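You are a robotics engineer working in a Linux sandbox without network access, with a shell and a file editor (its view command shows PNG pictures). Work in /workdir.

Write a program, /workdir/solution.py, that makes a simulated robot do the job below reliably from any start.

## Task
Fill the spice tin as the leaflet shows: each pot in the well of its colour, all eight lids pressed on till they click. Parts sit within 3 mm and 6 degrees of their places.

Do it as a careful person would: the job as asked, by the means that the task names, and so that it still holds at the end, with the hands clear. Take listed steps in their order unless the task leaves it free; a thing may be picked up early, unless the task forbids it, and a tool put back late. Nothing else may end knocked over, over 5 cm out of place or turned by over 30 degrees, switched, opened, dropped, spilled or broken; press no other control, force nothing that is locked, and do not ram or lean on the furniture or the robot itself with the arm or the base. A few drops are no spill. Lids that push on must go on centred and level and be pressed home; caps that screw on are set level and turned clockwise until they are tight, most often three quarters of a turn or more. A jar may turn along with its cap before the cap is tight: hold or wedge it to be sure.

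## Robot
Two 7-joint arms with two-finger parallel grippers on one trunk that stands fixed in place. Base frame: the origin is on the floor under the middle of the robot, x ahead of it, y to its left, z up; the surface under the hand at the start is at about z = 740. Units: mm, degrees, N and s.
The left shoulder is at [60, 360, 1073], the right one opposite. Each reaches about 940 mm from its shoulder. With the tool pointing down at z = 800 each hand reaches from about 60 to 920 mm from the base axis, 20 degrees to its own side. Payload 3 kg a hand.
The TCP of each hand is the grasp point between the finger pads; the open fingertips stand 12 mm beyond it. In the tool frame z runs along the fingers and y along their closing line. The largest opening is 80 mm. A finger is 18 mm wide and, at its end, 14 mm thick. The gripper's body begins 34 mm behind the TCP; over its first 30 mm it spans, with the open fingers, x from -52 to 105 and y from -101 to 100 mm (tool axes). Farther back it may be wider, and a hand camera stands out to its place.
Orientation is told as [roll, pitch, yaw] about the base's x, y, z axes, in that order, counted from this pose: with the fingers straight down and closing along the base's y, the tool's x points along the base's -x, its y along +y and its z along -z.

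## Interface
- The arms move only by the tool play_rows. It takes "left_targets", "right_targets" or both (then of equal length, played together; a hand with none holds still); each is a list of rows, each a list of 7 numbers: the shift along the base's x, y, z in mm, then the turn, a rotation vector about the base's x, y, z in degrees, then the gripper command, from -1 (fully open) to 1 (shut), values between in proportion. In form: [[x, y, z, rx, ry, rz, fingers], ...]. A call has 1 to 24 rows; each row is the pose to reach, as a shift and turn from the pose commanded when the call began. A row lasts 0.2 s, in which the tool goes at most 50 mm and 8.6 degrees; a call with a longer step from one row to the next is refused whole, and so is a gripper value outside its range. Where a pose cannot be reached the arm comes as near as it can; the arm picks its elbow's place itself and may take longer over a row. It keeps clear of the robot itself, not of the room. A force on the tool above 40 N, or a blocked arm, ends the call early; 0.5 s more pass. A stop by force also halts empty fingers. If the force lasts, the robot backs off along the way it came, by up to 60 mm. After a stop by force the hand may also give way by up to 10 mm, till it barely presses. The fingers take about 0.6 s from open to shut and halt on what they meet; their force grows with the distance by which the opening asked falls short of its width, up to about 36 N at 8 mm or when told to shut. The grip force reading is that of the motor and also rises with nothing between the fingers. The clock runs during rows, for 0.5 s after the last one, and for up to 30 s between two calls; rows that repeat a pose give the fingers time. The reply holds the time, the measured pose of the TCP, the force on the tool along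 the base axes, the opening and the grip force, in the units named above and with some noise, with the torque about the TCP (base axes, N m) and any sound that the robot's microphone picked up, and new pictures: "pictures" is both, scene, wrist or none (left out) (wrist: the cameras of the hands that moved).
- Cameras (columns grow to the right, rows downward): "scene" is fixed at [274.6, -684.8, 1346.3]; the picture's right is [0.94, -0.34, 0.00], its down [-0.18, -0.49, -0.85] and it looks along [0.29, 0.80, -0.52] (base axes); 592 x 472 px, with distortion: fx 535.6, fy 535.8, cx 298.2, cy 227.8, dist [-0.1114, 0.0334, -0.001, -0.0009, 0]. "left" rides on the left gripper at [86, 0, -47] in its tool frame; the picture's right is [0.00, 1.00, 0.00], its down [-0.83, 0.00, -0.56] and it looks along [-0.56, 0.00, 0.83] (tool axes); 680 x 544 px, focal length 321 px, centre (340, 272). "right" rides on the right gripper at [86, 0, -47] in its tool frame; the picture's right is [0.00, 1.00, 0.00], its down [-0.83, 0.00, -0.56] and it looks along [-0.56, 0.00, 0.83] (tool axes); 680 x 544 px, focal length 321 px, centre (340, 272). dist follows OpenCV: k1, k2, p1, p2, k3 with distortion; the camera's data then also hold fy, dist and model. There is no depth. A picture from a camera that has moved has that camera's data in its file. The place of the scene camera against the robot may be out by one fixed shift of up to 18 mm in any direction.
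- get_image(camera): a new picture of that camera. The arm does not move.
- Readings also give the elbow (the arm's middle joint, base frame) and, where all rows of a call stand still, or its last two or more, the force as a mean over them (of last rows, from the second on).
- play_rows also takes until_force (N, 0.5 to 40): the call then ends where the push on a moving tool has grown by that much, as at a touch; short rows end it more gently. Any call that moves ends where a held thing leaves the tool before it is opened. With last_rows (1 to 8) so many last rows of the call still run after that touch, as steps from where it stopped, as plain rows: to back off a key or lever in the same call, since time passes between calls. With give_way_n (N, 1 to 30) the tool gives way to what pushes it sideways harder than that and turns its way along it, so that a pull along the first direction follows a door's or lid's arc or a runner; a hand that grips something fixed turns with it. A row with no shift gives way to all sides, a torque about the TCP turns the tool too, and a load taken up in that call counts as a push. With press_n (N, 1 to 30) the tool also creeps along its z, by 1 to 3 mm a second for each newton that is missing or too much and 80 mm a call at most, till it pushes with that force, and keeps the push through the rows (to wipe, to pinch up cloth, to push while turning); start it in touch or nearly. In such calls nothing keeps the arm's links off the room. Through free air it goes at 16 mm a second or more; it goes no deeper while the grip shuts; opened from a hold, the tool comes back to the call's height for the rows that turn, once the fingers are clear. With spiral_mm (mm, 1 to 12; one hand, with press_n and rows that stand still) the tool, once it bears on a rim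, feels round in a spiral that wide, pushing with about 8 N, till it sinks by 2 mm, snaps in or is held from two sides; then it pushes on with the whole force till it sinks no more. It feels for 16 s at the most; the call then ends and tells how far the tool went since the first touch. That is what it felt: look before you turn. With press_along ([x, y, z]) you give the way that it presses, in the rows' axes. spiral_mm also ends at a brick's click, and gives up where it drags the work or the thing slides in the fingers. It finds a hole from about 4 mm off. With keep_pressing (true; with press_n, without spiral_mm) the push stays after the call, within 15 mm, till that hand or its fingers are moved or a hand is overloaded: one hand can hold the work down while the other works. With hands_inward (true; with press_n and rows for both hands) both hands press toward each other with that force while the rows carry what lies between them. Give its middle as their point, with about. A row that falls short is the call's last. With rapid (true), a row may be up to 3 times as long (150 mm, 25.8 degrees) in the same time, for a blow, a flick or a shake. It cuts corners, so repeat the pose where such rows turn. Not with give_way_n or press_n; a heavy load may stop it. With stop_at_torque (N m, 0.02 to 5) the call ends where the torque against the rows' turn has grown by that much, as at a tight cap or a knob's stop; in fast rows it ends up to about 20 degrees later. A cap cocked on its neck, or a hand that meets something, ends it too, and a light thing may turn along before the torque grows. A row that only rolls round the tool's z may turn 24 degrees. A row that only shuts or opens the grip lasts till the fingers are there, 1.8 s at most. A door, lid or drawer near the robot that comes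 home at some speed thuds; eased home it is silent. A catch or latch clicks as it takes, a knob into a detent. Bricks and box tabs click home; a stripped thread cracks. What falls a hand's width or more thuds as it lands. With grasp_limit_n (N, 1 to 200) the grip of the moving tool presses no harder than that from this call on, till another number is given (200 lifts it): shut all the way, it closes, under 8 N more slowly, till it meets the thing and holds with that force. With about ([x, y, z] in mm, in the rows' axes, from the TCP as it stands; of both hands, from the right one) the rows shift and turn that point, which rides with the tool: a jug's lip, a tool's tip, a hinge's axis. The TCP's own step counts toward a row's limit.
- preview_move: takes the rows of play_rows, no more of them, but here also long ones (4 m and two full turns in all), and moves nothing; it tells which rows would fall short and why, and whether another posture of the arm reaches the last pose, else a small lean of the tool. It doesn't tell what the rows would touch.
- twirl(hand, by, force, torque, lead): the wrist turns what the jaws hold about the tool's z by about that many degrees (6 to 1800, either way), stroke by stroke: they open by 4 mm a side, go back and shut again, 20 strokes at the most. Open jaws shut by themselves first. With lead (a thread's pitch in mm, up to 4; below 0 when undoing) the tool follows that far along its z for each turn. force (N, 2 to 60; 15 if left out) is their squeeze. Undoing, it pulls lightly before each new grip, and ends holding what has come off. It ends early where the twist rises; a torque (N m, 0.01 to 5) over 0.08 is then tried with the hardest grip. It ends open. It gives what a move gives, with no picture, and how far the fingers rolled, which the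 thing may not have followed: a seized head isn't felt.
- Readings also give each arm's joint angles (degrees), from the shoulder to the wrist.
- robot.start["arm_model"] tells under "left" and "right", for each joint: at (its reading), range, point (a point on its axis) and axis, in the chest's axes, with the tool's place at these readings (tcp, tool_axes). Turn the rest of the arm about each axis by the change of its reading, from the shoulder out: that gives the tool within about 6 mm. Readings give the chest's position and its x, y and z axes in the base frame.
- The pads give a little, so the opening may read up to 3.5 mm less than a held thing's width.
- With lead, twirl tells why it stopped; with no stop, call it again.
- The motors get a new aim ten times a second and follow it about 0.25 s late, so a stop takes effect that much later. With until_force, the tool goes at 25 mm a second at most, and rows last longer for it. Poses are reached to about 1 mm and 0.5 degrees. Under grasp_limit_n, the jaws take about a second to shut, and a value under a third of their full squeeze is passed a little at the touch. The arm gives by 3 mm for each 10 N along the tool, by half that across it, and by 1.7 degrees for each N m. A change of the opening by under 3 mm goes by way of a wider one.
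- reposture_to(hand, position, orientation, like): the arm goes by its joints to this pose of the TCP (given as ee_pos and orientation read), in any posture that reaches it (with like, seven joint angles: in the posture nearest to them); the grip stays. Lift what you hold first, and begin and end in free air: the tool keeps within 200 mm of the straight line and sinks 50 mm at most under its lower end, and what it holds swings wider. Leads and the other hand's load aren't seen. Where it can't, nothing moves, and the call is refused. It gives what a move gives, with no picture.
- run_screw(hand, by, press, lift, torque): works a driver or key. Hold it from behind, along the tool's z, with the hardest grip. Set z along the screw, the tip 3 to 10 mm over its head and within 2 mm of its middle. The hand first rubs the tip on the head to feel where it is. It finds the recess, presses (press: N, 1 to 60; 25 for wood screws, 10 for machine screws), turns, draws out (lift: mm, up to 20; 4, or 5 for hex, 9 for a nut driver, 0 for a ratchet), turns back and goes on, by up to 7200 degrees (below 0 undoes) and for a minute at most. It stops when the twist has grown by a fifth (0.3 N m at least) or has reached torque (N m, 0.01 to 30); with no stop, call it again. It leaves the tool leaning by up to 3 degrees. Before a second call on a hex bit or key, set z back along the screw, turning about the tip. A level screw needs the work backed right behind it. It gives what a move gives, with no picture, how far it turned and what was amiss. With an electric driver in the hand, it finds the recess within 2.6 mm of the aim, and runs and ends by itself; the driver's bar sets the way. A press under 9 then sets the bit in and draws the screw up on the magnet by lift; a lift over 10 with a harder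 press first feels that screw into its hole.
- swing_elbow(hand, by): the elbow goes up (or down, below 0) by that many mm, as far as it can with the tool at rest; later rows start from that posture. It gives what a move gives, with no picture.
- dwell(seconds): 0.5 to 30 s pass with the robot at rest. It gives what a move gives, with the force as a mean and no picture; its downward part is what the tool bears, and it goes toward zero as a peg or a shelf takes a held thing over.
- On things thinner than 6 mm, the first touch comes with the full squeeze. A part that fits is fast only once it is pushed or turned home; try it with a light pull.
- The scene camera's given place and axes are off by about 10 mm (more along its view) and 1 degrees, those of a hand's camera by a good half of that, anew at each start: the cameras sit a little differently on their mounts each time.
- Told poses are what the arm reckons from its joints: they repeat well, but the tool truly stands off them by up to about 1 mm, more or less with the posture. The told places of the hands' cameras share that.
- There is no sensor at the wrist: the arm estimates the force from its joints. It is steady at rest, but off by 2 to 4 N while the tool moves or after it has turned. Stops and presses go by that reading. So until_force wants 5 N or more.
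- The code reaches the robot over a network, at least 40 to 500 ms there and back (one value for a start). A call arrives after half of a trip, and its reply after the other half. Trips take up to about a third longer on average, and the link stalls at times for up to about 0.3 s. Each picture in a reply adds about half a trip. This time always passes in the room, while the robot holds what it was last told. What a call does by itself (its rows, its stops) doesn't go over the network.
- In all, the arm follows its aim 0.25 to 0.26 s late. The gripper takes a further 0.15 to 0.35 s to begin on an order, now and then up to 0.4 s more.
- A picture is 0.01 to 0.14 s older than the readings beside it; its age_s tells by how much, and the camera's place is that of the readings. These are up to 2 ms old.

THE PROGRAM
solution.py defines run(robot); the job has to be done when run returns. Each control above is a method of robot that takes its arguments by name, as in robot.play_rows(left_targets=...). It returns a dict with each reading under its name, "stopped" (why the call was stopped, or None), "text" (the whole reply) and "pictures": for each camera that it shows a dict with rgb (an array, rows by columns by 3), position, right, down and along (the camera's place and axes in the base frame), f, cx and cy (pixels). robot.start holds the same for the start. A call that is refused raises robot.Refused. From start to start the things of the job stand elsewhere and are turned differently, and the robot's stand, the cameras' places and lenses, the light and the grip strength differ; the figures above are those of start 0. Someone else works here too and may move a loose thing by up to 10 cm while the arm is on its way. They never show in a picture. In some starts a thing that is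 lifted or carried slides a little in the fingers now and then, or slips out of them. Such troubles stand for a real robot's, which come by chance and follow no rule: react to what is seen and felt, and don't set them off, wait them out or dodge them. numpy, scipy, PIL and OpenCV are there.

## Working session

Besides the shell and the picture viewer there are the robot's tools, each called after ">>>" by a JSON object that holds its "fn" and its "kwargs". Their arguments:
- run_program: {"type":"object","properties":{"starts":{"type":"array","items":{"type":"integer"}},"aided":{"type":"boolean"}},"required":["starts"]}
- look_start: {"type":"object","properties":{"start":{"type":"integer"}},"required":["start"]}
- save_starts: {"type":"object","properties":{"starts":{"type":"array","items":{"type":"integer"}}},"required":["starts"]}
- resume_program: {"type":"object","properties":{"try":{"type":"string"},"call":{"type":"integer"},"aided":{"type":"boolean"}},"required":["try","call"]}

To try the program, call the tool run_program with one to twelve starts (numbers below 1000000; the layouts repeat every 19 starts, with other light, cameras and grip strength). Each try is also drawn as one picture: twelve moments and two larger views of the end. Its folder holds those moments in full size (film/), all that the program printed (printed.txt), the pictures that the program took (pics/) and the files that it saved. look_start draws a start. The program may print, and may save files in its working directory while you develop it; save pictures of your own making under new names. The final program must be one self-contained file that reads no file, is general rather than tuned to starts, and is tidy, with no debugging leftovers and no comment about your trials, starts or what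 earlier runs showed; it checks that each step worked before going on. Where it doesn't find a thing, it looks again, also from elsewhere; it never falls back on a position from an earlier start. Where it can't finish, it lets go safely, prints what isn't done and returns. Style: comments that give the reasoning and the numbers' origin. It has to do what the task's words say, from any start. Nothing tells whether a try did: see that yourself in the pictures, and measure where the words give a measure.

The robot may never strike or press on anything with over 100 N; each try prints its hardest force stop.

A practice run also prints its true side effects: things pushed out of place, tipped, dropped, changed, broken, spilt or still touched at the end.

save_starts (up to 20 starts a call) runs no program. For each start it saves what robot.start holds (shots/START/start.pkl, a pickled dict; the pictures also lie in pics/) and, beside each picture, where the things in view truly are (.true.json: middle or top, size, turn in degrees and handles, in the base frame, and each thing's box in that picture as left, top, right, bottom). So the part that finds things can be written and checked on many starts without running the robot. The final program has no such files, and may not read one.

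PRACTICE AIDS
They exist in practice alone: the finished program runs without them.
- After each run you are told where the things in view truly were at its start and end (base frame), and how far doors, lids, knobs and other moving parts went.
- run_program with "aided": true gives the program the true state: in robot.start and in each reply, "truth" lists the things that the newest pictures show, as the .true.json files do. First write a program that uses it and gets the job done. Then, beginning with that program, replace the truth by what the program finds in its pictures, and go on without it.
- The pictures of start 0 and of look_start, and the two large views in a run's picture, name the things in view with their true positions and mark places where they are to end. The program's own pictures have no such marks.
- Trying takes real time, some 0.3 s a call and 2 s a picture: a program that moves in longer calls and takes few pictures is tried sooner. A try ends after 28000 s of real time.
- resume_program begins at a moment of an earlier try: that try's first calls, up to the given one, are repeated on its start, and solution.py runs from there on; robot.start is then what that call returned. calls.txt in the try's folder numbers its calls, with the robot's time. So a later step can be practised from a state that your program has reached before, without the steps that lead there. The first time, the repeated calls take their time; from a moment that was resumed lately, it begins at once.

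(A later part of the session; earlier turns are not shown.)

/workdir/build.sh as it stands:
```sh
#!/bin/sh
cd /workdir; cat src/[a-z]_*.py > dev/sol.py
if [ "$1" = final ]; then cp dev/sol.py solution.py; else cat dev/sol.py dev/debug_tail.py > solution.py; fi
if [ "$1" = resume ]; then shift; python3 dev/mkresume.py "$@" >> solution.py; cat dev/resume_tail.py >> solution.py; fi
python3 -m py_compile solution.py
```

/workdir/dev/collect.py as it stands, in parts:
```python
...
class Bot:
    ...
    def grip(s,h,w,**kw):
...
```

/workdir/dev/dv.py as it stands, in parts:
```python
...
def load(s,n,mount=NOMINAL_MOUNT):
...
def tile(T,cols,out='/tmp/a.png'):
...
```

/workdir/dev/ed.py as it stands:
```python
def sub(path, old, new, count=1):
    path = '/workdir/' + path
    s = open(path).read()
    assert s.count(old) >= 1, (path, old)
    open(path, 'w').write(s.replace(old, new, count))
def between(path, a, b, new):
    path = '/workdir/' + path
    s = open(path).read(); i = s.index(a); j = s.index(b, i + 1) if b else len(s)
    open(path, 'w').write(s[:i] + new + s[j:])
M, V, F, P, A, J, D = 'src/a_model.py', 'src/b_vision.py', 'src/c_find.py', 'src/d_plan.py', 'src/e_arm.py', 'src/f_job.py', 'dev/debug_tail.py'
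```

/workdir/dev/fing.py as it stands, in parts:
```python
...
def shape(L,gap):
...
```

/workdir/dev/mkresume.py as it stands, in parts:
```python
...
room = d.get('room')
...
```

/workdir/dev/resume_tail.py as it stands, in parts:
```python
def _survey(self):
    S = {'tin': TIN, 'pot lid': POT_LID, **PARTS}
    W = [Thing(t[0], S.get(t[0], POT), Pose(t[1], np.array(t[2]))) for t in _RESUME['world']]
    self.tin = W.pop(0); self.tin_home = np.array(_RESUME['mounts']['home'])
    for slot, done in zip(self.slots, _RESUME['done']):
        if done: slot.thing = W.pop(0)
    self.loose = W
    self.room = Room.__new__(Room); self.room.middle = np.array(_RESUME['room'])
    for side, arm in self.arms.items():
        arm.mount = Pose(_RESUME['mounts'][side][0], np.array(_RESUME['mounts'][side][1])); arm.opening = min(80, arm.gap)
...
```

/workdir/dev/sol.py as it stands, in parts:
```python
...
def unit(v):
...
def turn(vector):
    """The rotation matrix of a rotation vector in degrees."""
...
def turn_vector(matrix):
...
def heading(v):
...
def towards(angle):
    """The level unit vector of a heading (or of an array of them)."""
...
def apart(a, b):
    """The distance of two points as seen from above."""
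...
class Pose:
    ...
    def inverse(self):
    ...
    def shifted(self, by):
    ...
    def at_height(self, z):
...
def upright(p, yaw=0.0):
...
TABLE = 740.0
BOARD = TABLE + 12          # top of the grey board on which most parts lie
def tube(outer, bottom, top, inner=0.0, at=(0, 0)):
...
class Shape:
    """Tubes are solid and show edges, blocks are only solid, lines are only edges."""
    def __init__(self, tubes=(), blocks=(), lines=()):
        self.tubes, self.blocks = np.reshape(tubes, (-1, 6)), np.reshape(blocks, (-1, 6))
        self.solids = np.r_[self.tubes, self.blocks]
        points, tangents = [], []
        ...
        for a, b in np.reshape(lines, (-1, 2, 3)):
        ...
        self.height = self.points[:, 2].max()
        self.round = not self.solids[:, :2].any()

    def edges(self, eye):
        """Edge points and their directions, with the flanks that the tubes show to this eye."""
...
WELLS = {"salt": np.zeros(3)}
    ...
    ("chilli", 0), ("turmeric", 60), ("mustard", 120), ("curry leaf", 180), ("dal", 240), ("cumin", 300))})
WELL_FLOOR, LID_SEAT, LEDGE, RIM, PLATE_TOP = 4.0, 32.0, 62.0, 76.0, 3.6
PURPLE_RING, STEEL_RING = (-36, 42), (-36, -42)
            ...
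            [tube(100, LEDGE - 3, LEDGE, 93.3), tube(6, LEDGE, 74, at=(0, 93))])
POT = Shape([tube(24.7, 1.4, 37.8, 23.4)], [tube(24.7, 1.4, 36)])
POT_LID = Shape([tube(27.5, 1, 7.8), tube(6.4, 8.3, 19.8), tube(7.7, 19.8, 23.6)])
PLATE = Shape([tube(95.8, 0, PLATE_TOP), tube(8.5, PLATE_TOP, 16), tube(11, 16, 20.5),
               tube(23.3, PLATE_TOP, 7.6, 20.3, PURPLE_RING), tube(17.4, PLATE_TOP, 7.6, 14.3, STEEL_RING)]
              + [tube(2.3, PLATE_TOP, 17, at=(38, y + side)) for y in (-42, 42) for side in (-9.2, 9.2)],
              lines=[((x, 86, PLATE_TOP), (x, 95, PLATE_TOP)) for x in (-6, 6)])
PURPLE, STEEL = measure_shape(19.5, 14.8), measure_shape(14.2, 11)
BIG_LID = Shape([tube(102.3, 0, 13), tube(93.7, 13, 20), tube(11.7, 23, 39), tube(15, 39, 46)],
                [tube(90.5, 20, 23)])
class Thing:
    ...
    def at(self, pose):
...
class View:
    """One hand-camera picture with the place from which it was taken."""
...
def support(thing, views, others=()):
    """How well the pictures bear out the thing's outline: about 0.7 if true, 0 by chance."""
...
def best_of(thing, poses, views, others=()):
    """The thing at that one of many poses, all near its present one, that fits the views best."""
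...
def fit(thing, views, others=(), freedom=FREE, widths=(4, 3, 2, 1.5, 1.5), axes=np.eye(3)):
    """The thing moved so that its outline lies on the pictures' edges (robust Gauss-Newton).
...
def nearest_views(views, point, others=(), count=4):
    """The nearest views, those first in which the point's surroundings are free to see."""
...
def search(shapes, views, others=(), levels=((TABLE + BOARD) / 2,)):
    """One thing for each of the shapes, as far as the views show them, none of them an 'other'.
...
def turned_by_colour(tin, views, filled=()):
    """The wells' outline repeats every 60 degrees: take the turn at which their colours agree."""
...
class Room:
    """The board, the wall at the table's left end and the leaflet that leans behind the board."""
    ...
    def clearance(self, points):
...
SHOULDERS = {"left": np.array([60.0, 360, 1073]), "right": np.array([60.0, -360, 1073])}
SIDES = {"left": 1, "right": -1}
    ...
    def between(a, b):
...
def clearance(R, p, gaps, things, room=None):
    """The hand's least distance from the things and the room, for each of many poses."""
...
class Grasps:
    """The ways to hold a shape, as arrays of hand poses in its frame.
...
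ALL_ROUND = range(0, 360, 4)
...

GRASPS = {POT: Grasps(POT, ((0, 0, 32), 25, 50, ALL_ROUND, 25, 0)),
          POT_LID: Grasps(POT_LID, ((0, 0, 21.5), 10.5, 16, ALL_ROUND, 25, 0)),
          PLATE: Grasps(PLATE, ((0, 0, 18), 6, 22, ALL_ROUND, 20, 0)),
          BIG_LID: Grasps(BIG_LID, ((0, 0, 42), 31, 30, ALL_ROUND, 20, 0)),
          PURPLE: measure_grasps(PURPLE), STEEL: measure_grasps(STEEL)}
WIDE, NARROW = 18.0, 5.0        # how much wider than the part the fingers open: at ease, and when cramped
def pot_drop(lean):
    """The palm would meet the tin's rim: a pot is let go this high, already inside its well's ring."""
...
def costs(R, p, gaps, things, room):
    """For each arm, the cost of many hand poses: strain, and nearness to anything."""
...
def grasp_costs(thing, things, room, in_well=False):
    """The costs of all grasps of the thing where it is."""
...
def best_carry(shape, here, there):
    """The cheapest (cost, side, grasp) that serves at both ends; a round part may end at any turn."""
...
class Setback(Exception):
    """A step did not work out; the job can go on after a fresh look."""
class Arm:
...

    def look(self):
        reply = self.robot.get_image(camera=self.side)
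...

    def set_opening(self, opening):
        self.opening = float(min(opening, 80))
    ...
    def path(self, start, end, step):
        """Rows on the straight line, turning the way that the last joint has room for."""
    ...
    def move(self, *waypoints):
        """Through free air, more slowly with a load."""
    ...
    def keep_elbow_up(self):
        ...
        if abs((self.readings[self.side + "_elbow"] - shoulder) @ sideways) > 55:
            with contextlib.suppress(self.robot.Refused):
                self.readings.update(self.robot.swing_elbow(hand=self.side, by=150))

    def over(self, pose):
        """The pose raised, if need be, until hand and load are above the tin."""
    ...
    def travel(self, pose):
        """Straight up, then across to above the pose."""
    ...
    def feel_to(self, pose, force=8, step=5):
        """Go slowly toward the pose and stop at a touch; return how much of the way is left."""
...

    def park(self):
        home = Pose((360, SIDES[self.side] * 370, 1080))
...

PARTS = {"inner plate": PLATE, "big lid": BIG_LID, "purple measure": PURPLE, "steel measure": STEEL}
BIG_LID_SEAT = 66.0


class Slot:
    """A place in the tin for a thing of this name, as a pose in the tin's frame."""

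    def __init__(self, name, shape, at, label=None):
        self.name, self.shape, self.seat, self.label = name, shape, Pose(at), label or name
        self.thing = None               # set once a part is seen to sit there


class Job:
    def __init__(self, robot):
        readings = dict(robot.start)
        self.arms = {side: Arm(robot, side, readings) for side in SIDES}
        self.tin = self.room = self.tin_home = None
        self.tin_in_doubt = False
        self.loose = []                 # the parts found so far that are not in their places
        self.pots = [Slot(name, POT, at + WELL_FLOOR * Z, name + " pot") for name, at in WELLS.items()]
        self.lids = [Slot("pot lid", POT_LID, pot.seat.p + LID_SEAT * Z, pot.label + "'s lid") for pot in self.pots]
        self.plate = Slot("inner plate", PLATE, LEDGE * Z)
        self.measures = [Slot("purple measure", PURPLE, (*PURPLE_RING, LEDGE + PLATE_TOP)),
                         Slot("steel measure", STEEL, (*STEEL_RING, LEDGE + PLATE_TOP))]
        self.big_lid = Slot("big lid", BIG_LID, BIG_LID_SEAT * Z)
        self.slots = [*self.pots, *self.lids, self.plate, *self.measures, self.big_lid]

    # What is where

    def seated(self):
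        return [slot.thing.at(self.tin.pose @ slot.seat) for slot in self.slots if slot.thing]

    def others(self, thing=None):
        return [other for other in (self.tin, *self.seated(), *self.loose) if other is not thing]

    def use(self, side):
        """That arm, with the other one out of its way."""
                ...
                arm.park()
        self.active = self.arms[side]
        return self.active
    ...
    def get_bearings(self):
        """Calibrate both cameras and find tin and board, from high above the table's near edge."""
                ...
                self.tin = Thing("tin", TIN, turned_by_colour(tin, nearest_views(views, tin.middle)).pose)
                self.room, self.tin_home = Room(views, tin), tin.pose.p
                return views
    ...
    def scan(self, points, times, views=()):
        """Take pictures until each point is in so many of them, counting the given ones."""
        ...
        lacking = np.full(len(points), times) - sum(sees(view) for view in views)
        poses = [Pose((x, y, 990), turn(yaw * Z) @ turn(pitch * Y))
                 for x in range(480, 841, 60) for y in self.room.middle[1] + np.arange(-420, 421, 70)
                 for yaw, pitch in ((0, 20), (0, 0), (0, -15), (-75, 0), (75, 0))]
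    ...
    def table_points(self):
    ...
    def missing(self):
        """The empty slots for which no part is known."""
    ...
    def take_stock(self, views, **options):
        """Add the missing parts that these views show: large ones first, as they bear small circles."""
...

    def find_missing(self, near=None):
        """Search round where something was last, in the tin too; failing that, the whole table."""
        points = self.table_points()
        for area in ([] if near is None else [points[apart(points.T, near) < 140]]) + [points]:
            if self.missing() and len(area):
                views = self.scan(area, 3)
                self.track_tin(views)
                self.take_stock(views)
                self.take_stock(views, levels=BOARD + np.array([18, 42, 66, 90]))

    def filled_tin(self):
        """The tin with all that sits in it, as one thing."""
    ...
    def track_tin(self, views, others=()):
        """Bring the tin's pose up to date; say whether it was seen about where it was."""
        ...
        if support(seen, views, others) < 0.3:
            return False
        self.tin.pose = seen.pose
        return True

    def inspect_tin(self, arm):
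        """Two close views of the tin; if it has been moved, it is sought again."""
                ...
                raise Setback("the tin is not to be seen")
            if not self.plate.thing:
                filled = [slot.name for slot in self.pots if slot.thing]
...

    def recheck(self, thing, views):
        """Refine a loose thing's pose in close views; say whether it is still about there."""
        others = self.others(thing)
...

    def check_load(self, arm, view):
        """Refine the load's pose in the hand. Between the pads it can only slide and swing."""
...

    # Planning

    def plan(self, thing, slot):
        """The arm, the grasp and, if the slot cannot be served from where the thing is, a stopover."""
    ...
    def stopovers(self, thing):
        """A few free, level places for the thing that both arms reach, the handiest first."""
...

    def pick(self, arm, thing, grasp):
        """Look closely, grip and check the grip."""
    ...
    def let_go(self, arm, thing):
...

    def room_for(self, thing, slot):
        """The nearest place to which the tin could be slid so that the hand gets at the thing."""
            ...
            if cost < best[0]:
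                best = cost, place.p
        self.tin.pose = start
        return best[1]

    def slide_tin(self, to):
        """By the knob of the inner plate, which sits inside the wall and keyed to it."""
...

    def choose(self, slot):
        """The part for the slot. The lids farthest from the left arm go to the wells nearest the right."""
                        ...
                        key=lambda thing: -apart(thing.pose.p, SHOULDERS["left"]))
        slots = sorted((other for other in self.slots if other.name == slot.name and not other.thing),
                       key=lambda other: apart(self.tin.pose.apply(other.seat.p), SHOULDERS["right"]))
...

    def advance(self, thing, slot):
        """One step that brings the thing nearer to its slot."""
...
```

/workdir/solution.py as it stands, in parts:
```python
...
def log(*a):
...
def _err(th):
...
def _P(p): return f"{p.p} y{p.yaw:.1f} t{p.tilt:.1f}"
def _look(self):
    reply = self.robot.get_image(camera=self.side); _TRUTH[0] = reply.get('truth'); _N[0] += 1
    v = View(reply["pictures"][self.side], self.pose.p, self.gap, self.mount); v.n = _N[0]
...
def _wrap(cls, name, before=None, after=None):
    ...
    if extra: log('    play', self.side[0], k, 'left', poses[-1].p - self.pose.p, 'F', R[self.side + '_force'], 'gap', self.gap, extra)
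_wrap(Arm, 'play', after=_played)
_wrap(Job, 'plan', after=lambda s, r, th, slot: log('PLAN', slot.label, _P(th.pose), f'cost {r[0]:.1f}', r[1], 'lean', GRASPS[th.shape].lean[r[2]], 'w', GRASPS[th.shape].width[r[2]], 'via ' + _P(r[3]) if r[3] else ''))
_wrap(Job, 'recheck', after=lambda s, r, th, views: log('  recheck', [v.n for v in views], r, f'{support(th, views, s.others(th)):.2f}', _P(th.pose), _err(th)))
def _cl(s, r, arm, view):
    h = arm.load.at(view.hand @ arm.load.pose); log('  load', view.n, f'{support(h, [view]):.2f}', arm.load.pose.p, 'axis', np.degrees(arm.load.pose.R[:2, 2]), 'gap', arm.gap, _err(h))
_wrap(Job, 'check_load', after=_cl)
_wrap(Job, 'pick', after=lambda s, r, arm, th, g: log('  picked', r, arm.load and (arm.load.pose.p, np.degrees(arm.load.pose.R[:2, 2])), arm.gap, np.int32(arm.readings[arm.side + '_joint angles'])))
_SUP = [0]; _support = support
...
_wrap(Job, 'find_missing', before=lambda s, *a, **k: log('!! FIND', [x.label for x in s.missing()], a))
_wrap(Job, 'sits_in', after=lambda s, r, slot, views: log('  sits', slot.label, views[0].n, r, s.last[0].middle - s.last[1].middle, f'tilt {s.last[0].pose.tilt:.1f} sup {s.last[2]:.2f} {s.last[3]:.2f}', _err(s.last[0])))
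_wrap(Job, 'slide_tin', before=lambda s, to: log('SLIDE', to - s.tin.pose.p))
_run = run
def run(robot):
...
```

```bash
cd /workdir && python3 - <<'EOF'
import sys; sys.path.insert(0,'dev')
from ed import *
between(M,"POT = Shape(","PLATE = Shape(",'''POT = Shape([tube(24.7, 1.6, 37.9, 23.2), tube(23.2, 30, 35.3)], [tube(24.7, 1.6, 35)])
POT_LID = Shape([tube(27.5, 0.4, 8.5), tube(6.8, 9, 20.6), tube(8.5, 20.6, 22.9), tube(7.1, 21, 24.1)])
''')
sub(M,"WELL_FLOOR, LID_SEAT, LEDGE, RIM, PLATE_TOP = 4.0, 32.0, 62.0, 76.0, 3.6","WELL_FLOOR, LEDGE, BIG_LID_SEAT, RIM = 4.0, 62.0, 66.4, 76.0       # above the tin's foot\nLID_SEAT, PLATE_TOP = 32.0, 3.6                                     # above a pot's, the plate's")
sub(P,"GRASPS = {POT: Grasps(POT, ((0, 0, 32), 25, 50, ALL_ROUND, 25, 0)),","GRASPS = {POT: Grasps(POT, ((0, 0, 32), 25, 50, ALL_ROUND, 25, 0), ((0, 0, 35), 31, 50, ALL_ROUND, 0, 6)),")
sub(P,"((0, 0, 21.5), 10.5, 16,","((0, 0, 21.5), 11, 17,")

between(A,"    def look(self):","    def set_opening(",'''    def call(self, control, **arguments):
        try:
            self.readings.update(getattr(self.robot, control)(**arguments))
        except self.robot.Refused as refusal:
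            raise Setback(f"{control} was refused ({refusal})") from refusal
        self.clicked |= "snap" in self.readings["text"]
        if self.load and (self.gap < 2 or "left the tool" in self.readings["text"]):
            self.load = None
            raise Setback("it slipped out of the fingers")

    def look(self):
        self.call("get_image", camera=self.side)
        return View(self.readings["pictures"][self.side], self.pose.p, self.gap, self.mount)

    def play(self, poses, **options):
        """One call of rows. They count from the measured pose, which also takes out any sag."""
        start, self.give = self.pose.shifted(self.give), np.zeros(3)
        rows = [[*map(float, np.r_[pose.p - start.p, turn_vector(pose.R @ start.R.T)]), 1 - self.opening / 40]
                for pose in poses]
        self.call("play_rows", **{self.side + "_targets": rows}, **options)

''')
sub(A,'''            with contextlib.suppress(self.robot.Refused):
                self.readings.update(self.robot.swing_elbow(hand=self.side, by=150))
''','''            self.call("swing_elbow", hand=self.side, by=150)
''')
sub(A,'''    def park(self):''','''    def let_go(self):
        """Open just enough, rise, and return what was held, with its pose in the room."""
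        thing, self.load = self.load.at(self.pose @ self.load.pose), None
        self.set_opening(self.gap + NARROW)
        self.move(self.over(self.pose.shifted(75 * Z)))
        return thing

    def park(self):''')

between(J,"BIG_LID_SEAT = 66.0","    # What is where",'''

class Slot:
    """A place for a thing of this name, in the tin or on the part in another slot."""

    def __init__(self, name, shape, at, on=None, label=None):
        self.name, self.shape, self.at, self.on, self.label = name, shape, np.array(at), on, label or name
        self.filled = False

    @property
    def seat(self):
        """The part's pose in the tin's frame."""
        return self.on.seat.shifted(self.at) if self.on else Pose(self.at)


class Job:
    def __init__(self, robot):
        readings = dict(robot.start)
        self.arms = {side: Arm(robot, side, readings) for side in SIDES}
        self.arm = self.arms["left"]    # the one at work
        self.tin = self.room = None
        self.slid = np.zeros(3)         # how far the tin has been slid out of the way
        self.loose = []                 # the parts found so far that are neither held nor in their slots
        self.pots = [Slot(name, POT, at + WELL_FLOOR * Z, label=name + " pot") for name, at in WELLS.items()]
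        self.lids = [Slot("pot lid", POT_LID, LID_SEAT * Z, pot, pot.label + "'s lid") for pot in self.pots]
        self.plate = Slot("inner plate", PLATE, LEDGE * Z)
        self.measures = [Slot("purple measure", PURPLE, (*PURPLE_RING, PLATE_TOP), self.plate),
                         Slot("steel measure", STEEL, (*STEEL_RING, PLATE_TOP), self.plate)]
        self.big_lid = Slot("big lid", BIG_LID, BIG_LID_SEAT * Z)
        self.slots = [*self.pots, *self.lids, self.plate, *self.measures, self.big_lid]

''')
s=open('/workdir/'+J).read()
s=s.replace("[slot.thing.at(self.tin.pose @ slot.seat) for slot in self.slots if slot.thing]","[self.part_in(slot) for slot in self.slots if slot.filled]")
s=s.replace("    def seated(self):","    def part_in(self, slot):\n        return Thing(slot.name, slot.shape, self.tin.pose @ slot.seat)\n\n    def seated(self):")
s=s.replace("slot.thing","slot.filled").replace("other.thing","other.filled").replace("plate.thing","plate.filled").replace("self.active","self.arm")
s=s.replace("self.room, self.tin_home = Room(views, tin), tin.pose.p","self.room = Room(views, tin)")
open('/workdir/'+J,'w').write(s)
sub(J,'''        poses = [Pose((x, y, 990), turn(yaw * Z) @ turn(pitch * Y))
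''','''        offset = 25 * towards(137 * next(self.scans))           # no two scans look from the same places
        poses = [Pose(offset + (x, y, 990), turn(yaw * Z) @ turn(pitch * Y))
''')
sub(J,"        self.tin = self.room = None\n","        self.tin = self.room = None\n        self.scans = itertools.count()\n")
between(J,"    def find_missing(","    def filled_tin(",'''    def find_missing(self, near=None):
        """Search round where something was last, in the tin too; failing that, the whole table."""
        points = self.table_points()
        for area in ([] if near is None else [points[apart(points.T, near) < 140]]) + [points]:
            if self.missing() and len(area):
                views = self.scan(area, 3)
                self.take_stock(views)
                self.take_stock(views, levels=BOARD + np.array([18, 42, 66, 90]))

''')
between(J,"    def inspect_tin(","    def recheck(",'''    def inspect_tin(self):
        """Two close views of the tin; if it has been moved, it is sought again."""
        side = min(SIDES, key=lambda side: apart(self.tin.pose.p, SHOULDERS[side]) - 100 * (side == self.arm.side))
        arm, views = self.use(side), []
        out = heading(self.tin.pose.p - SHOULDERS[side])
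        back = max(30, apart(self.tin.pose.p, SHOULDERS[side]) - 770)
        arm.set_opening(80)
        for yaw in (-35, 35):
            arm.travel(upright(self.tin.pose.p - back * towards(out) + 190 * Z, out + yaw))
            views.append(arm.look())
        if not self.track_tin(views):
            points = self.table_points()
            views = self.scan(points[apart(points.T, self.tin.pose.p) < 200], 2, views)
            found = search([self.filled_tin().shape], views)
            if not found:
                raise Setback("the tin is not to be seen")
            if not self.plate.filled:
                filled = [slot.name for slot in self.pots if slot.filled]
                found[0] = turned_by_colour(found[0], nearest_views(views, found[0].middle), filled)
            self.tin.pose = found[0].pose
        return views

''')
between(J,"    def check_load(","    # Planning",'''    def check_load(self):
        """Find the load's pose in the hand. Between the pads it can slide, swing and spin."""
        arm, view = self.arm, self.arm.look()
        held = arm.load.at(view.hand @ arm.load.pose)
        closing, axis = view.hand.R[:, 1], held.pose.R[:, 2]
        swung = [view.hand @ Pose(R=turn(swing * Y)) @ arm.load.pose for swing in range(-21, 22, 3)]
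        shifts = np.array(list(itertools.product(np.arange(-7, 7.1, 0.7), [0], np.arange(-14, 3, 0.7)))) @ view.hand.R.T
        results = []
        for start in (held, best_of(held, [pose.shifted(by) for pose in swung for by in shifts], [view])):
            seen = fit(start, [view], (), (3, 0.3, 3, 0.3, 5, 3), (8, 6, 4, 3, 2, 2),
                       np.c_[np.cross(closing, axis), closing, axis])
            results.append((support(seen, [view]) + 0.06 * (start is held), seen))
        value, seen = max(results, key=lambda result: result[0])
        self.last = results
        arm.load.pose = view.hand.inverse() @ seen.pose
        return view, seen

    def part_at(self, slot, views):
        """The part that the views show in the slot or askew on it, or None."""
        due, others = self.part_in(slot), [self.tin, *self.seated()]
        results = [fit(due, views, others, (2, 2, 0, 0, 0, 2), (6, 4, 3, 2))]
        shifts = list(itertools.product(np.arange(-7, 7.1), np.arange(-7, 7.1), np.arange(0, 13, 1.5)))
        for tilt in [0 * Z, *(7 * towards(np.arange(0, 360, 60))), *(15 * towards(np.arange(0, 360, 45)))]:
            start = due.at(Pose(due.pose.p, turn(tilt * min(1, 40 / due.shape.radius)) @ due.pose.R))
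            results.append(fit(best_of(start, [start.pose.shifted(by) for by in shifts], views, others), views, others))
        values = [support(seen, views, others) for seen in results]
        self.last = results, values
        values[0] += 0.06                                       # freedom alone gains this much
        return results[np.argmax(values)] if max(values) > 0.42 else None

    def accept(self, thing, slot):
        """Mark the slot as filled if the thing sits in it within the task's 3 mm and 6 degrees."""
        due = self.part_in(slot)
        offset = due.pose.inverse() @ thing.pose
        if np.linalg.norm(thing.middle - due.middle) < 3 and offset.tilt < 6 and (slot.shape.round or abs(offset.yaw) < 6):
            slot.at = slot.at + offset.p * (1, 1, 0)
            slot.filled = True

''')
between(J,"    def pick(","    def room_for(",'''    def pick(self, thing, grasp):
        """Look closely, grip and check the grip. If that fails, the thing counts as missing."""
        arm, grasps = self.arm, GRASPS[thing.shape]
        hold, width = grasps.pose(grasp), grasps.width[grasp]
        hand = thing.pose @ hold
        gaps = width + np.linspace(WIDE, NARROW, 6)
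        free = clearance(np.tile(hand.R, (6, 1, 1)), np.tile(hand.p, (6, 1)), gaps, self.others(), self.room)
        arm.set_opening(gaps[np.argmax(np.minimum(free, 2.5).round(1))])
        way_out = unit(Z - hand.R[2, 1] * hand.R[:, 1])         # as upright as the pads allow
        arm.travel(hand.shifted(90 * way_out))
        self.loose.remove(thing)
        far = arm.look()
        self.recheck(thing, [far])
        if arm.feel_to((thing.pose @ hold).shifted(32 * way_out)) > 3:
            raise Setback("something is in the hand's way")
        near = arm.look()
        self.recheck(thing, [near])
        self.recheck(thing, [near, far])
        if arm.feel_to(thing.pose @ hold, step=3) > 3:
            raise Setback("something is in the hand's way")
        arm.set_opening(0)
        if not -4.5 < arm.gap - width < 2:                      # the pads give by up to 3.5
            raise Setback("the fingers missed it")
        arm.load = thing.at(arm.pose.inverse() @ thing.pose)

    def best_spin(self, goal):
        """The turn about its own axis with which the load is best brought to the goal."""
        arm = self.arm
        spins = [upright((0, 0, 0), spin) for spin in (ALL_ROUND if arm.load.shape.round else (0,))]
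        poses = [goal @ spin @ arm.load.pose.inverse() for spin in spins]
        R, p = np.array([pose.R for pose in poses]), np.array([pose.p for pose in poses])
        cost = costs(R, p, np.full(len(p), arm.gap + NARROW), self.others(), self.room)[arm.side]
        return spins[cost.argmin()] if cost.min() < np.inf else None

    def set_down(self, places):
        """Put the load on the first of the places that suits the way it is held."""
        arm = self.arm
        for place in places:
            spin = self.best_spin(place)
            if spin:
                arm.travel(place @ spin @ arm.load.pose.inverse())
                self.check_load()
                hand = place @ spin @ arm.load.pose.inverse()
                arm.move(arm.over(hand))
                if arm.feel_to(hand.shifted(10 * Z)) < 3:
                    arm.feel_to(hand.shifted(-1 * Z), force=6, step=1.5)
                self.loose.append(arm.let_go().at(place))
                return
        raise Setback("there is no place to put it down")

    def take_aim(self):
        """Update load and tin from one picture of both; say whether the load has kept its place."""
        before = self.arm.load.pose
        view, held = self.check_load()
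        if not held.shape.large and not self.track_tin([view], [held]):
            raise Setback("the tin is not where it was")
        slide = before.inverse() @ self.arm.load.pose
        return np.linalg.norm(slide.p) < 3 and slide.tilt < 4

    def lower_into(self, slot):
        """Aim twice, lower, and press a lid; say whether the part went home."""
        arm = self.arm
        seat = slot.seat.shifted(pot_drop(arm.load.pose.tilt) * Z) if slot.shape is POT else slot.seat
        spin = self.best_spin(self.tin.pose @ seat)
        if not spin:
            raise Setback("it cannot be put in as it is held")

        def aim(above):
            return (self.tin.pose @ seat @ spin @ arm.load.pose.inverse()).shifted(above * Z)

        arm.travel(aim(60))
        if not self.take_aim() or arm.feel_to(aim(24)) > 3 or not self.take_aim():
            return False
        arm.move(aim(20))
        if slot.shape not in PRESSES:
            return arm.feel_to(aim(0), force=7, step=1.5) < 3
        skirt, force = PRESSES[slot.shape]
        if arm.feel_to(aim(skirt), force=7, step=2) < 3:
            arm.feel_to(aim(-0.8 * force), force, step=1.5)     # the arm gives by some 0.6 mm a newton
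        return arm.clicked

    def put_in(self, slot):
        arm = self.arm
        if not any(self.lower_into(slot) for _ in range(3)):
            raise Setback("it did not go home")
        arm.let_go()
        arm.set_opening(80)
        views = [arm.look()]
        self.track_tin(views, [self.part_in(slot)])
        seen = self.part_at(slot, views)
        if seen:
            self.accept(seen, slot)
        if not slot.filled:
            raise Setback("it is not seen to sit right")

''')
between(J,"    def slide_tin(","    def choose(",'''    def slide_tin(self, by):
        """By the knob of the inner plate, which sits inside the wall and keyed to it."""
        plate, riding = self.part_in(self.plate), [self.tin, *self.seated()]
        here = grasp_costs(plate, self.others(), self.room)
        there = grasp_costs(plate.at(plate.pose.shifted(by)),
                            self.loose + [other.at(other.pose.shifted(by)) for other in riding], self.room)
        cost, side, grasp = best_carry(PLATE, here, there)
        if cost == np.inf:
            raise Setback("the tin cannot be slid")
        arm, hold = self.use(side), self.plate.seat @ GRASPS[PLATE].pose(grasp)
        arm.set_opening(32)
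        arm.travel((self.tin.pose @ hold).shifted(70 * Z))
        if not self.track_tin([arm.look()]):
            raise Setback("the tin is not where it was")
        if arm.feel_to(self.tin.pose @ hold) > 3:
            raise Setback("something is in the hand's way")
        arm.set_opening(0)
        start = arm.pose
        arm.feel_to(start.shifted(by), force=20)
        went = (arm.pose.p - start.p) * (1, 1, 0)
        self.tin.pose, self.slid = self.tin.pose.shifted(went), self.slid + went
        arm.set_opening(32)
        arm.move(arm.pose.shifted(70 * Z))
        self.inspect_tin()

''')
sub(J,"best = cost, place.p\n","best = cost, place.p - start.p\n")
between(J,"    def advance(",None,'''    def advance(self, slot):
        """One step that brings a part nearer to the slot."""
        if slot is self.big_lid and np.linalg.norm(self.slid) > 15:
            return self.slide_tin(-self.slid)
        thing = self.choose(slot)
        if not thing:
            raise Setback("it is not to be seen")
        cost, side, grasp, stopover = self.plan(thing, slot)
        if cost > 18 and slot in self.measures:
            by = self.room_for(thing, slot)
            if by is not None:
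                return self.slide_tin(by)
        if cost == np.inf:
            self.loose.remove(thing)
            raise Setback("the hand cannot get at it")
        if slot.shape.large and not stopover:                   # once held, it hides the tin
            self.inspect_tin()
        self.use(side)
        self.pick(thing, grasp)
        if stopover:
            self.set_down([stopover])
        else:
            self.put_in(slot)

    def free_hand(self):
        """Put down what is still held, and lift the hand clear."""
        arm = self.arm
        if arm.load:
            self.set_down(self.stopovers(arm.load.at(arm.pose @ arm.load.pose)))
        elif arm.opening == 0:
            arm.set_opening(arm.gap + NARROW)
        arm.move(arm.over(arm.pose))

    def recover(self, slot):
        """After a setback, find out anew where the tin and the part are."""
        last_seen = self.arm.pose.p
        self.free_hand()
        slot.filled = slot.shape in PRESSES and any(arm.clicked for arm in self.arms.values())
        views = self.inspect_tin()
        if not slot.filled and any(other.name == slot.name for other in self.missing()):
            seen = self.part_at(slot, nearest_views(views, self.tin.middle))
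            if seen and slot.shape not in PRESSES:
                self.accept(seen, slot)
            if seen and not slot.filled:
                self.loose.append(seen)
        self.find_missing(last_seen)

    def fill(self, slot):
        for arm in self.arms.values():
            arm.clicked = False
        upset = False
        for _ in range(6):
            try:
                if upset:
                    self.recover(slot)
                upset = False
                if not slot.filled:
                    self.advance(slot)
                if slot.filled:
                    return
            except Setback as setback:
                print(f"{slot.label}: {setback}")
                upset = True
        raise Setback(f"the {slot.label} could not be put in")

    def survey(self):
        views = self.get_bearings()
        views = self.scan(self.table_points(), 3, views)
        self.track_tin(views)
        self.take_stock(views)
        self.find_missing()

    def work(self):
        """The leaflet's order. Among pots and lids the far ones go first, while the view is free."""
        def far_first(slots):
            return sorted(slots, key=lambda slot: -self.part_in(slot).pose.p[0])

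        self.survey()
        for slot in (self.pots[0], *far_first(self.pots[1:]), *far_first(self.lids),
                     self.plate, *self.measures, self.big_lid):
            self.fill(slot)

    def wind_up(self):
        """End with both hands empty and clear, whatever went before."""
        with contextlib.suppress(Setback):
            self.free_hand()
        with contextlib.suppress(Setback):
            if self.arm.load:
                self.arm.feel_to(self.arm.pose.at_height(TABLE), force=6)
                self.arm.let_go()
        for arm in self.arms.values():
            with contextlib.suppress(Setback):
                arm.park()


def run(robot):
    job = Job(robot)
    try:
        job.work()
    except Setback as setback:
        print(f"Stopped: {setback}.")
    finally:
        job.wind_up()
    undone = [slot.label for slot in job.slots if not slot.filled]
    print("Not done: " + ", ".join(undone) if undone else "The tin is filled and shut.")
''')
sub(J,'''        """Refine a loose thing's pose in close views; say whether it is still about there."""''','''        """Refine a loose thing's pose in close views."""''')
sub(J,'''            return False
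        thing.pose = seen.pose
        return True
''','''            raise Setback("it is not where it was")
        thing.pose = seen.pose
''')
sub(J,'''PARTS = {"inner plate": PLATE, "big lid": BIG_LID, "purple measure": PURPLE, "steel measure": STEEL}
''','''# A lid's skirt, and the force with which it is pressed: they were heard to click at 5 and 13 N.
PRESSES = {POT_LID: (6, 14), BIG_LID: (10, 23)}
''')
sub(M,"        self.round = not self.solids[:, :2].any()\n","        self.round = not self.solids[:, :2].any()\n        self.large = self.radius > 90\n")
sub('dev/resume_tail.py',"**PARTS}",'"inner plate": PLATE, "big lid": BIG_LID, "purple measure": PURPLE, "steel measure": STEEL}')
sub('dev/resume_tail.py',"if done: slot.thing = W.pop(0)","if done: slot.filled = bool(W.pop(0))")
s=open('/workdir/'+D).read()
s=s.replace("s.thing","s.filled")
s=s.replace("reply = self.robot.get_image(camera=self.side);","self.call('get_image', camera=self.side); reply = self.readings;")
s=s.replace("_wrap(Arm, 'play', after=_played)","_wrap(Arm, 'play', after=_played)\n_wrap(Job, 'recover', before=lambda s, slot: log('!! RECOVER', slot.label, _P(s.arm.pose), s.arm.gap, [l[:150] for l in _R[0]['text'].split('\\n') if l.startswith(('heard', 'stopped'))]))")
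open('/workdir/'+D,'w').write(s)
between(D,"def _cl(","_wrap(Job, 'check_load'",'''def _cl(s, r):
    view, h = r; arm = s.arm; log('  load', view.n, ' '.join(f'{x[0]:.2f}' for x in s.last), arm.load.pose.p, 'axis', np.degrees(arm.load.pose.R[:2, 2]), 'gap', arm.gap, _err(h))
''')
sub(D,"after=lambda s, r, arm, th, g: log('  picked', r, arm.load and (arm.load.pose.p, np.degrees(arm.load.pose.R[:2, 2])), arm.gap, np.int32(arm.readings[arm.side + '_joint angles'])))","after=lambda s, r, th, g: log('  picked', s.arm.load.pose.p, np.degrees(s.arm.load.pose.R[:2, 2]), s.arm.gap, np.int32(_R[0][s.arm.side + '_joint angles'])))")
between(D,"_wrap(Job, 'sits_in'","_run = run",'''def _pa(s, r, slot, views):
    R, v = s.last; i = 1 + int(np.argmax(v[1:])); due = s.part_in(slot)
    log('  sits', slot.label, [x.n for x in views], 'flat', R[0].middle - due.middle, f'{v[0]:.2f}', 'free', R[i].middle - due.middle, f'tilt {R[i].pose.tilt:.1f} {v[i]:.2f}', _err(r) if r else None)
_wrap(Job, 'part_at', after=_pa)
_wrap(Job, 'slide_tin', before=lambda s, by: log('SLIDE', by))
''')
EOF
./build.sh; python3 -m pyflakes dev/sol.py 2>/dev/null; grep -rh "get_image" /workdir/*.py /workdir/runs/00[1-6]*/solution.py | head -3; python3 - <<'EOF'
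import pickle
d=pickle.load(open('/workdir/shots/0/start.pkl','rb')) if __import__('os').path.exists('/workdir/shots/0/start.pkl') else None
print(d and list(d.keys()))
EOF
```

```text
        r=s.r.get_image(camera=h)
        r=s.r.get_image(camera=cam)
        self.call("get_image", camera=self.side)
['stopped', 'text', 'time_s', 'left_ee_pos', 'left_orientation', 'left_force', 'left_moment', 'left_finger_gap', 'left_grasp_force', 'left_joint angles', 'left_elbow', 'right_ee_pos', 'right_orientation', 'right_force', 'right_moment', 'right_finger_gap', 'right_grasp_force', 'right_joint angles', 'right_elbow', 'chest position', 'chest axes', 'pictures', 'arm_model']
```

```bash
cd /workdir && python3 - <<'EOF'
import sys; sys.path.insert(0,'dev')
from ed import *
sub(A,'''        try:
            self.readings.update(getattr(self.robot, control)(**arguments))
        except self.robot.Refused as refusal:
            raise Setback(f"{control} was refused ({refusal})") from refusal
''','''        self.readings.update(getattr(self.robot, control)(**arguments))
''')
sub(A,'''        self.call("play_rows", **{self.side + "_targets": rows}, **options)
''','''        try:
            self.call("play_rows", **{self.side + "_targets": rows}, **options)
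        except self.robot.Refused as refusal:
            raise Setback(f"a move was refused ({refusal})") from refusal
''')
sub(A,'''            self.call("swing_elbow", hand=self.side, by=150)
''','''            with contextlib.suppress(self.robot.Refused):
                self.call("swing_elbow", hand=self.side, by=150)
''')
EOF
./build.sh
```

```text
(no output)
```

>>> {"fn": "run_program", "kwargs": {"starts": [39,43,46,48,49,51], "aided": true}}

```text
start 39: the program ran to its end; ended at 269 s after 145 calls; force stops 0; side effects: none; picture: runs/015_start39/film.png
truly, at the start (base frame, mm): round spice tin middle [685.0, 130.0, 790.0], turned -90.0 degrees; salt pot middle [484.0, 597.0, 759.0], turned -44.0 degrees; chilli pot middle [517.0, -104.0, 771.0], turned -90.0 degrees; turmeric pot middle [537.0, 265.0, 771.0], turned 21.0 degrees; mustard pot middle [431.0, 259.0, 759.0], turned 90.0 degrees; curry leaf pot middle [435.0, -107.0, 759.0], turned -73.0 degrees; dal pot middle [470.0, 461.0, 767.0], turned -147.0 degrees; cumin pot middle [593.0, -35.0, 771.0], turned -90.0 degrees; small steel measure middle [638.0, 299.0, 757.0], turned 179.0 degrees; purple measure middle [729.0, -22.0, 759.0], turned 0.0 degrees; notched inner plate middle [666.0, 437.0, 762.0], turned 95.0 degrees; pot lid middle [460.0, 350.0, 758.0], turned -172.0 degrees; pot lid middle [418.0, 87.0, 752.0], turned -33.0 degrees; pot lid middle [517.0, 130.0, 764.0], turned -90.0 degrees; pot lid middle [508.0, 0.0, 764.0], turned 99.0 degrees; pot lid middle [418.0, -20.0, 752.0], turned 15.0 degrees
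truly, at the end (base frame, mm): round spice tin middle [685.0, 130.0, 790.0], turned -90.0 degrees; salt pot middle [684.0, 130.0, 775.0], turned -110.0 degrees; chilli pot middle [543.0, -193.0, 771.0], turned -94.0 degrees; turmeric pot middle [741.0, 98.0, 775.0], turned 7.0 degrees; mustard pot middle [740.0, 162.0, 775.0], turned 136.0 degrees; curry leaf pot middle [435.0, -107.0, 759.0], turned -73.0 degrees; dal pot middle [470.0, 461.0, 767.0], turned -147.0 degrees; cumin pot middle [593.0, -35.0, 771.0], turned -90.0 degrees; small steel measure middle [638.0, 299.0, 757.0], turned 179.0 degrees; purple measure middle [729.0, -22.0, 759.0], turned 0.0 degrees; notched inner plate middle [666.0, 437.0, 762.0], turned 95.0 degrees; pot lid middle [460.0, 350.0, 758.0], turned -172.0 degrees; pot lid middle [418.0, 87.0, 752.0], turned -33.0 degrees; pot lid middle [517.0, 130.0, 764.0], turned -90.0 degrees; pot lid middle [508.0, 0.0, 764.0], turned 99.0 degrees; pot lid middle [418.0, -20.0, 752.0], turned 15.0 degrees
chilli pot: it is not where it was
chilli pot: the hand cannot get at it
chilli pot: the hand cannot get at it
chilli pot: the hand cannot get at it
chilli pot: the hand cannot get at it
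chilli pot: the hand cannot get at it
Stopped: the chilli pot could not be put in.
Not done: chilli pot, curry leaf pot, dal pot, cumin pot, salt pot's lid, chilli pot's lid, turmeric pot's lid, mustard pot's lid, curry leaf pot's lid, dal pot's lid, cumin pot's lid, inner plate, purple measure, steel measure, big lid

start 43: the program ran to its end; ended at 376 s after 196 calls; force stops 0; side effects: none; picture: runs/015_start43/film.png
truly, at the start (base frame, mm): round spice tin middle [685.0, 80.0, 790.0], turned -90.0 degrees; salt pot middle [506.0, 548.0, 759.0], turned 23.0 degrees; chilli pot middle [611.0, -65.0, 771.0], turned 5.0 degrees; turmeric pot middle [437.0, 170.0, 759.0], turned 179.0 degrees; mustard pot middle [445.0, 97.0, 759.0], turned -89.0 degrees; curry leaf pot middle [435.0, -316.0, 759.0], turned 83.0 degrees; dal pot middle [470.0, 452.0, 767.0], turned -134.0 degrees; cumin pot middle [433.0, -219.0, 759.0], turned -124.0 degrees; small steel measure middle [581.0, 342.0, 757.0], turned -173.0 degrees; purple measure middle [729.0, -72.0, 759.0], turned 0.0 degrees; notched inner plate middle [787.0, 461.0, 762.0], turned 133.0 degrees; pot lid middle [595.0, 247.0, 764.0], turned -90.0 degrees; pot lid middle [517.0, 158.0, 764.0], turned -90.0 degrees; pot lid middle [517.0, 80.0, 764.0], turned -90.0 degrees; pot lid middle [438.0, 282.0, 752.0], turned 83.0 degrees; pot lid middle [465.0, -15.0, 759.0], turned -51.0 degrees
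truly, at the end (base frame, mm): round spice tin middle [685.0, 80.0, 790.0], turned -90.0 degrees; salt pot middle [685.0, 79.0, 775.0], turned -48.0 degrees; chilli pot middle [611.0, -65.0, 771.0], turned 5.0 degrees; turmeric pot middle [740.0, 49.0, 775.0], turned 176.0 degrees; mustard pot middle [740.0, 111.0, 775.0], turned -58.0 degrees; curry leaf pot middle [435.0, -316.0, 759.0], turned 83.0 degrees; dal pot middle [470.0, 452.0, 767.0], turned -134.0 degrees; cumin pot middle [433.0, -219.0, 759.0], turned -124.0 degrees; small steel measure middle [581.0, 342.0, 757.0], turned -173.0 degrees; purple measure middle [729.0, -72.0, 759.0], turned 0.0 degrees; notched inner plate middle [787.0, 461.0, 762.0], turned 133.0 degrees; pot lid middle [595.0, 247.0, 764.0], turned -90.0 degrees; pot lid middle [517.0, 158.0, 764.0], turned -90.0 degrees; pot lid middle [517.0, 80.0, 764.0], turned -90.0 degrees; pot lid middle [438.0, 282.0, 752.0], turned 83.0 degrees; pot lid middle [465.0, -15.0, 759.0], turned -51.0 degrees
mustard pot: it slipped out of the fingers
mustard pot: it is not where it was
curry leaf pot: a move was refused (row 1 steps farther than a row can; nothing moved)
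curry leaf pot: a move was refused (row 1 steps farther than a row can; nothing moved)
curry leaf pot: a move was refused (row 1 steps farther than a row can; nothing moved)
curry leaf pot: a move was refused (row 1 steps farther than a row can; nothing moved)
curry leaf pot: a move was refused (row 1 steps farther than a row can; nothing moved)
curry leaf pot: a move was refused (row 1 steps farther than a row can; nothing moved)
Stopped: the curry leaf pot could not be put in.
Not done: chilli pot, curry leaf pot, dal pot, cumin pot, salt pot's lid, chilli pot's lid, turmeric pot's lid, mustard pot's lid, curry leaf pot's lid, dal pot's lid, cumin pot's lid, inner plate, purple measure, steel measure, big lid

start 46: the program ran to its end; ended at 186 s after 92 calls; force stops 0; side effects: none; picture: runs/015_start46/film.png
truly, at the start (base frame, mm): round spice tin middle [722.0, -27.0, 790.0], turned -1.0 degrees; salt pot middle [482.0, 219.0, 759.0], turned 80.0 degrees; chilli pot middle [468.0, -223.0, 759.0], turned -129.0 degrees; turmeric pot middle [604.0, 167.0, 771.0], turned 2.0 degrees; mustard pot middle [572.0, 465.0, 759.0], turned -92.0 degrees; curry leaf pot middle [599.0, -190.0, 771.0], turned -61.0 degrees; dal pot middle [709.0, 147.0, 771.0], turned -98.0 degrees; cumin pot middle [587.0, -505.0, 759.0], turned -12.0 degrees; small steel measure middle [799.0, 194.0, 757.0], turned -48.0 degrees; purple measure middle [758.0, -179.0, 759.0], turned -168.0 degrees; notched inner plate middle [744.0, 408.0, 762.0], turned 150.0 degrees; pot lid middle [478.0, 311.0, 752.0], turned 168.0 degrees; pot lid middle [475.0, -30.0, 752.0], turned -2.0 degrees; pot lid middle [559.0, 48.0, 764.0], turned -172.0 degrees;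 pot lid middle [562.0, -35.0, 764.0], turned 121.0 degrees; pot lid middle [481.0, -129.0, 752.0], turned 146.0 degrees
truly, at the end (base frame, mm): round spice tin middle [722.0, -27.0, 790.0], turned -1.0 degrees; salt pot middle [410.0, 224.0, 759.0], turned 80.0 degrees; chilli pot middle [468.0, -223.0, 759.0], turned -129.0 degrees; turmeric pot middle [604.0, 167.0, 771.0], turned 2.0 degrees; mustard pot middle [572.0, 465.0, 759.0], turned -92.0 degrees; curry leaf pot middle [599.0, -190.0, 771.0], turned -61.0 degrees; dal pot middle [709.0, 147.0, 771.0], turned -98.0 degrees; cumin pot middle [587.0, -505.0, 759.0], turned -12.0 degrees; small steel measure middle [799.0, 194.0, 757.0], turned -48.0 degrees; purple measure middle [758.0, -179.0, 759.0], turned -168.0 degrees; notched inner plate middle [744.0, 408.0, 762.0], turned 150.0 degrees; pot lid middle [478.0, 311.0, 752.0], turned 168.0 degrees; pot lid middle [475.0, -30.0, 752.0], turned -2.0 degrees; pot lid middle [559.0, 48.0, 764.0], turned -172.0 degrees; pot lid middle [562.0, -35.0, 764.0], turned 121.0 degrees; pot lid middle [481.0, -129.0, 752.0], turned 146.0 degrees
salt pot: it is not where it was
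salt pot: the hand cannot get at it
salt pot: the hand cannot get at it
salt pot: the hand cannot get at it
salt pot: the hand cannot get at it
salt pot: the hand cannot get at it
Stopped: the salt pot could not be put in.
Not done: salt pot, chilli pot, turmeric pot, mustard pot, curry leaf pot, dal pot, cumin pot, salt pot's lid, chilli pot's lid, turmeric pot's lid, mustard pot's lid, curry leaf pot's lid, dal pot's lid, cumin pot's lid, inner plate, purple measure, steel measure, big lid

start 48: the program ran to its end; ended at 435 s after 197 calls; force stops 0; side effects: none; picture: runs/015_start48/film.png
truly, at the start (base frame, mm): round spice tin middle [785.0, 230.0, 790.0], turned -90.0 degrees; salt pot middle [645.0, 516.0, 771.0], turned -135.0 degrees; chilli pot middle [548.0, -36.0, 759.0], turned -166.0 degrees; turmeric pot middle [527.0, 416.0, 759.0], turned -76.0 degrees; mustard pot middle [524.0, 257.0, 759.0], turned 56.0 degrees; curry leaf pot middle [740.0, -247.0, 759.0], turned 71.0 degrees; dal pot middle [574.0, 709.0, 759.0], turned 177.0 degrees; cumin pot middle [668.0, -98.0, 771.0], turned -159.0 degrees; small steel measure middle [915.0, 276.0, 757.0], turned 87.0 degrees; purple measure middle [829.0, 78.0, 759.0], turned 0.0 degrees; notched inner plate middle [805.0, 625.0, 762.0], turned -5.0 degrees; pot lid middle [540.0, 525.0, 752.0], turned -25.0 degrees; pot lid middle [614.0, 368.0, 764.0], turned -143.0 degrees; pot lid middle [628.0, 213.0, 764.0], turned 158.0 degrees; pot lid middle [541.0, 40.0, 752.0], turned 89.0 degrees; pot lid middle [536.0, 151.0, 752.0], turned 95.0 degrees
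truly, at the end (base frame, mm): round spice tin middle [785.0, 230.0, 790.0], turned -90.0 degrees; salt pot middle [786.0, 230.0, 775.0], turned -161.0 degrees; chilli pot middle [664.0, 62.0, 771.0], turned 170.0 degrees; turmeric pot middle [841.0, 197.0, 775.0], turned -112.0 degrees; mustard pot middle [840.0, 262.0, 775.0], turned 94.0 degrees; curry leaf pot middle [786.0, 294.0, 775.0], turned 47.0 degrees; dal pot middle [574.0, 709.0, 759.0], turned 177.0 degrees; cumin pot middle [668.0, -98.0, 771.0], turned -159.0 degrees; small steel measure middle [915.0, 276.0, 757.0], turned 87.0 degrees; purple measure middle [829.0, 78.0, 759.0], turned 0.0 degrees; notched inner plate middle [805.0, 625.0, 762.0], turned -5.0 degrees; pot lid middle [540.0, 525.0, 752.0], turned -25.0 degrees; pot lid middle [614.0, 368.0, 764.0], turned -143.0 degrees; pot lid middle [628.0, 213.0, 764.0], turned 158.0 degrees; pot lid middle [541.0, 40.0, 752.0], turned 89.0 degrees; pot lid middle [536.0, 151.0, 752.0], turned 95.0 degrees
chilli pot: it slipped out of the fingers
chilli pot: the hand cannot get at it
chilli pot: the hand cannot get at it
chilli pot: the hand cannot get at it
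chilli pot: the hand cannot get at it
chilli pot: the hand cannot get at it
Stopped: the chilli pot could not be put in.
Not done: chilli pot, dal pot, cumin pot, salt pot's lid, chilli pot's lid, turmeric pot's lid, mustard pot's lid, curry leaf pot's lid, dal pot's lid, cumin pot's lid, inner plate, purple measure, steel measure, big lid

start 49: the program ran to its end; ended at 985 s after 512 calls; force stops 0; side effects: none; picture: runs/015_start49/film.png
truly, at the start (base frame, mm): round spice tin middle [785.0, 130.0, 790.0], turned -90.0 degrees; salt pot middle [564.0, 595.0, 759.0], turned -15.0 degrees; chilli pot middle [621.0, -55.0, 771.0], turned 166.0 degrees; turmeric pot middle [656.0, 316.0, 771.0], turned 84.0 degrees; mustard pot middle [736.0, 305.0, 771.0], turned 96.0 degrees; curry leaf pot middle [662.0, -244.0, 771.0], turned -12.0 degrees; dal pot middle [540.0, 251.0, 759.0], turned -112.0 degrees; cumin pot middle [542.0, -159.0, 759.0], turned -169.0 degrees; small steel measure middle [541.0, 466.0, 752.0], turned 161.0 degrees; purple measure middle [829.0, -22.0, 759.0], turned 0.0 degrees; notched inner plate middle [747.0, 475.0, 762.0], turned -164.0 degrees; pot lid middle [556.0, 373.0, 758.0], turned 34.0 degrees; pot lid middle [538.0, -2.0, 752.0], turned 22.0 degrees; pot lid middle [605.0, 99.0, 764.0], turned 1.0 degrees; pot lid middle [643.0, -139.0, 764.0], turned -78.0 degrees; pot lid middle [523.0, 86.0, 752.0], turned 143.0 degrees
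truly, at the end (base frame, mm): round spice tin middle [786.0, 129.0, 790.0], turned -90.0 degrees; big round lid middle [786.0, 129.0, 842.0], turned -66.0 degrees
purple measure: it is not seen to sit right
steel measure: it is not seen to sit right
big lid: it slipped out of the fingers
The tin is filled and shut.

start 51: the program ran to its end; ended at 933 s after 511 calls; force stops 0; side effects: none; picture: runs/015_start51/film.png
truly, at the start (base frame, mm): round spice tin middle [785.0, 80.0, 790.0], turned -90.0 degrees; salt pot middle [530.0, 406.0, 759.0], turned -5.0 degrees; chilli pot middle [658.0, -231.0, 771.0], turned -154.0 degrees; turmeric pot middle [617.0, 236.0, 771.0], turned -90.0 degrees; mustard pot middle [889.0, 306.0, 771.0], turned 103.0 degrees; curry leaf pot middle [532.0, -132.0, 759.0], turned 26.0 degrees; dal pot middle [522.0, 268.0, 759.0], turned 134.0 degrees; cumin pot middle [731.0, -79.0, 771.0], turned 60.0 degrees; small steel measure middle [784.0, 275.0, 757.0], turned 25.0 degrees; purple measure middle [834.0, -79.0, 759.0], turned 170.0 degrees; notched inner plate middle [706.0, 487.0, 762.0], turned 31.0 degrees; pot lid middle [527.0, 476.0, 752.0], turned -180.0 degrees; pot lid middle [530.0, 112.0, 752.0], turned -104.0 degrees; pot lid middle [633.0, 143.0, 764.0], turned -48.0 degrees; pot lid middle [594.0, -51.0, 764.0], turned 169.0 degrees; pot lid middle [535.0, -365.0, 752.0], turned -46.0 degrees
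truly, at the end (base frame, mm): round spice tin middle [783.0, 81.0, 790.0], turned -90.0 degrees; small steel measure middle [742.0, 81.0, 822.0], turned -91.0 degrees; purple measure middle [826.0, 81.0, 824.0], turned -91.0 degrees; notched inner plate middle [784.0, 81.0, 824.0], turned -91.0 degrees; big round lid middle [783.0, 81.0, 842.0], turned -65.0 degrees
inner plate: it slipped out of the fingers
purple measure: it is not seen to sit right
The tin is filled and shut.
```

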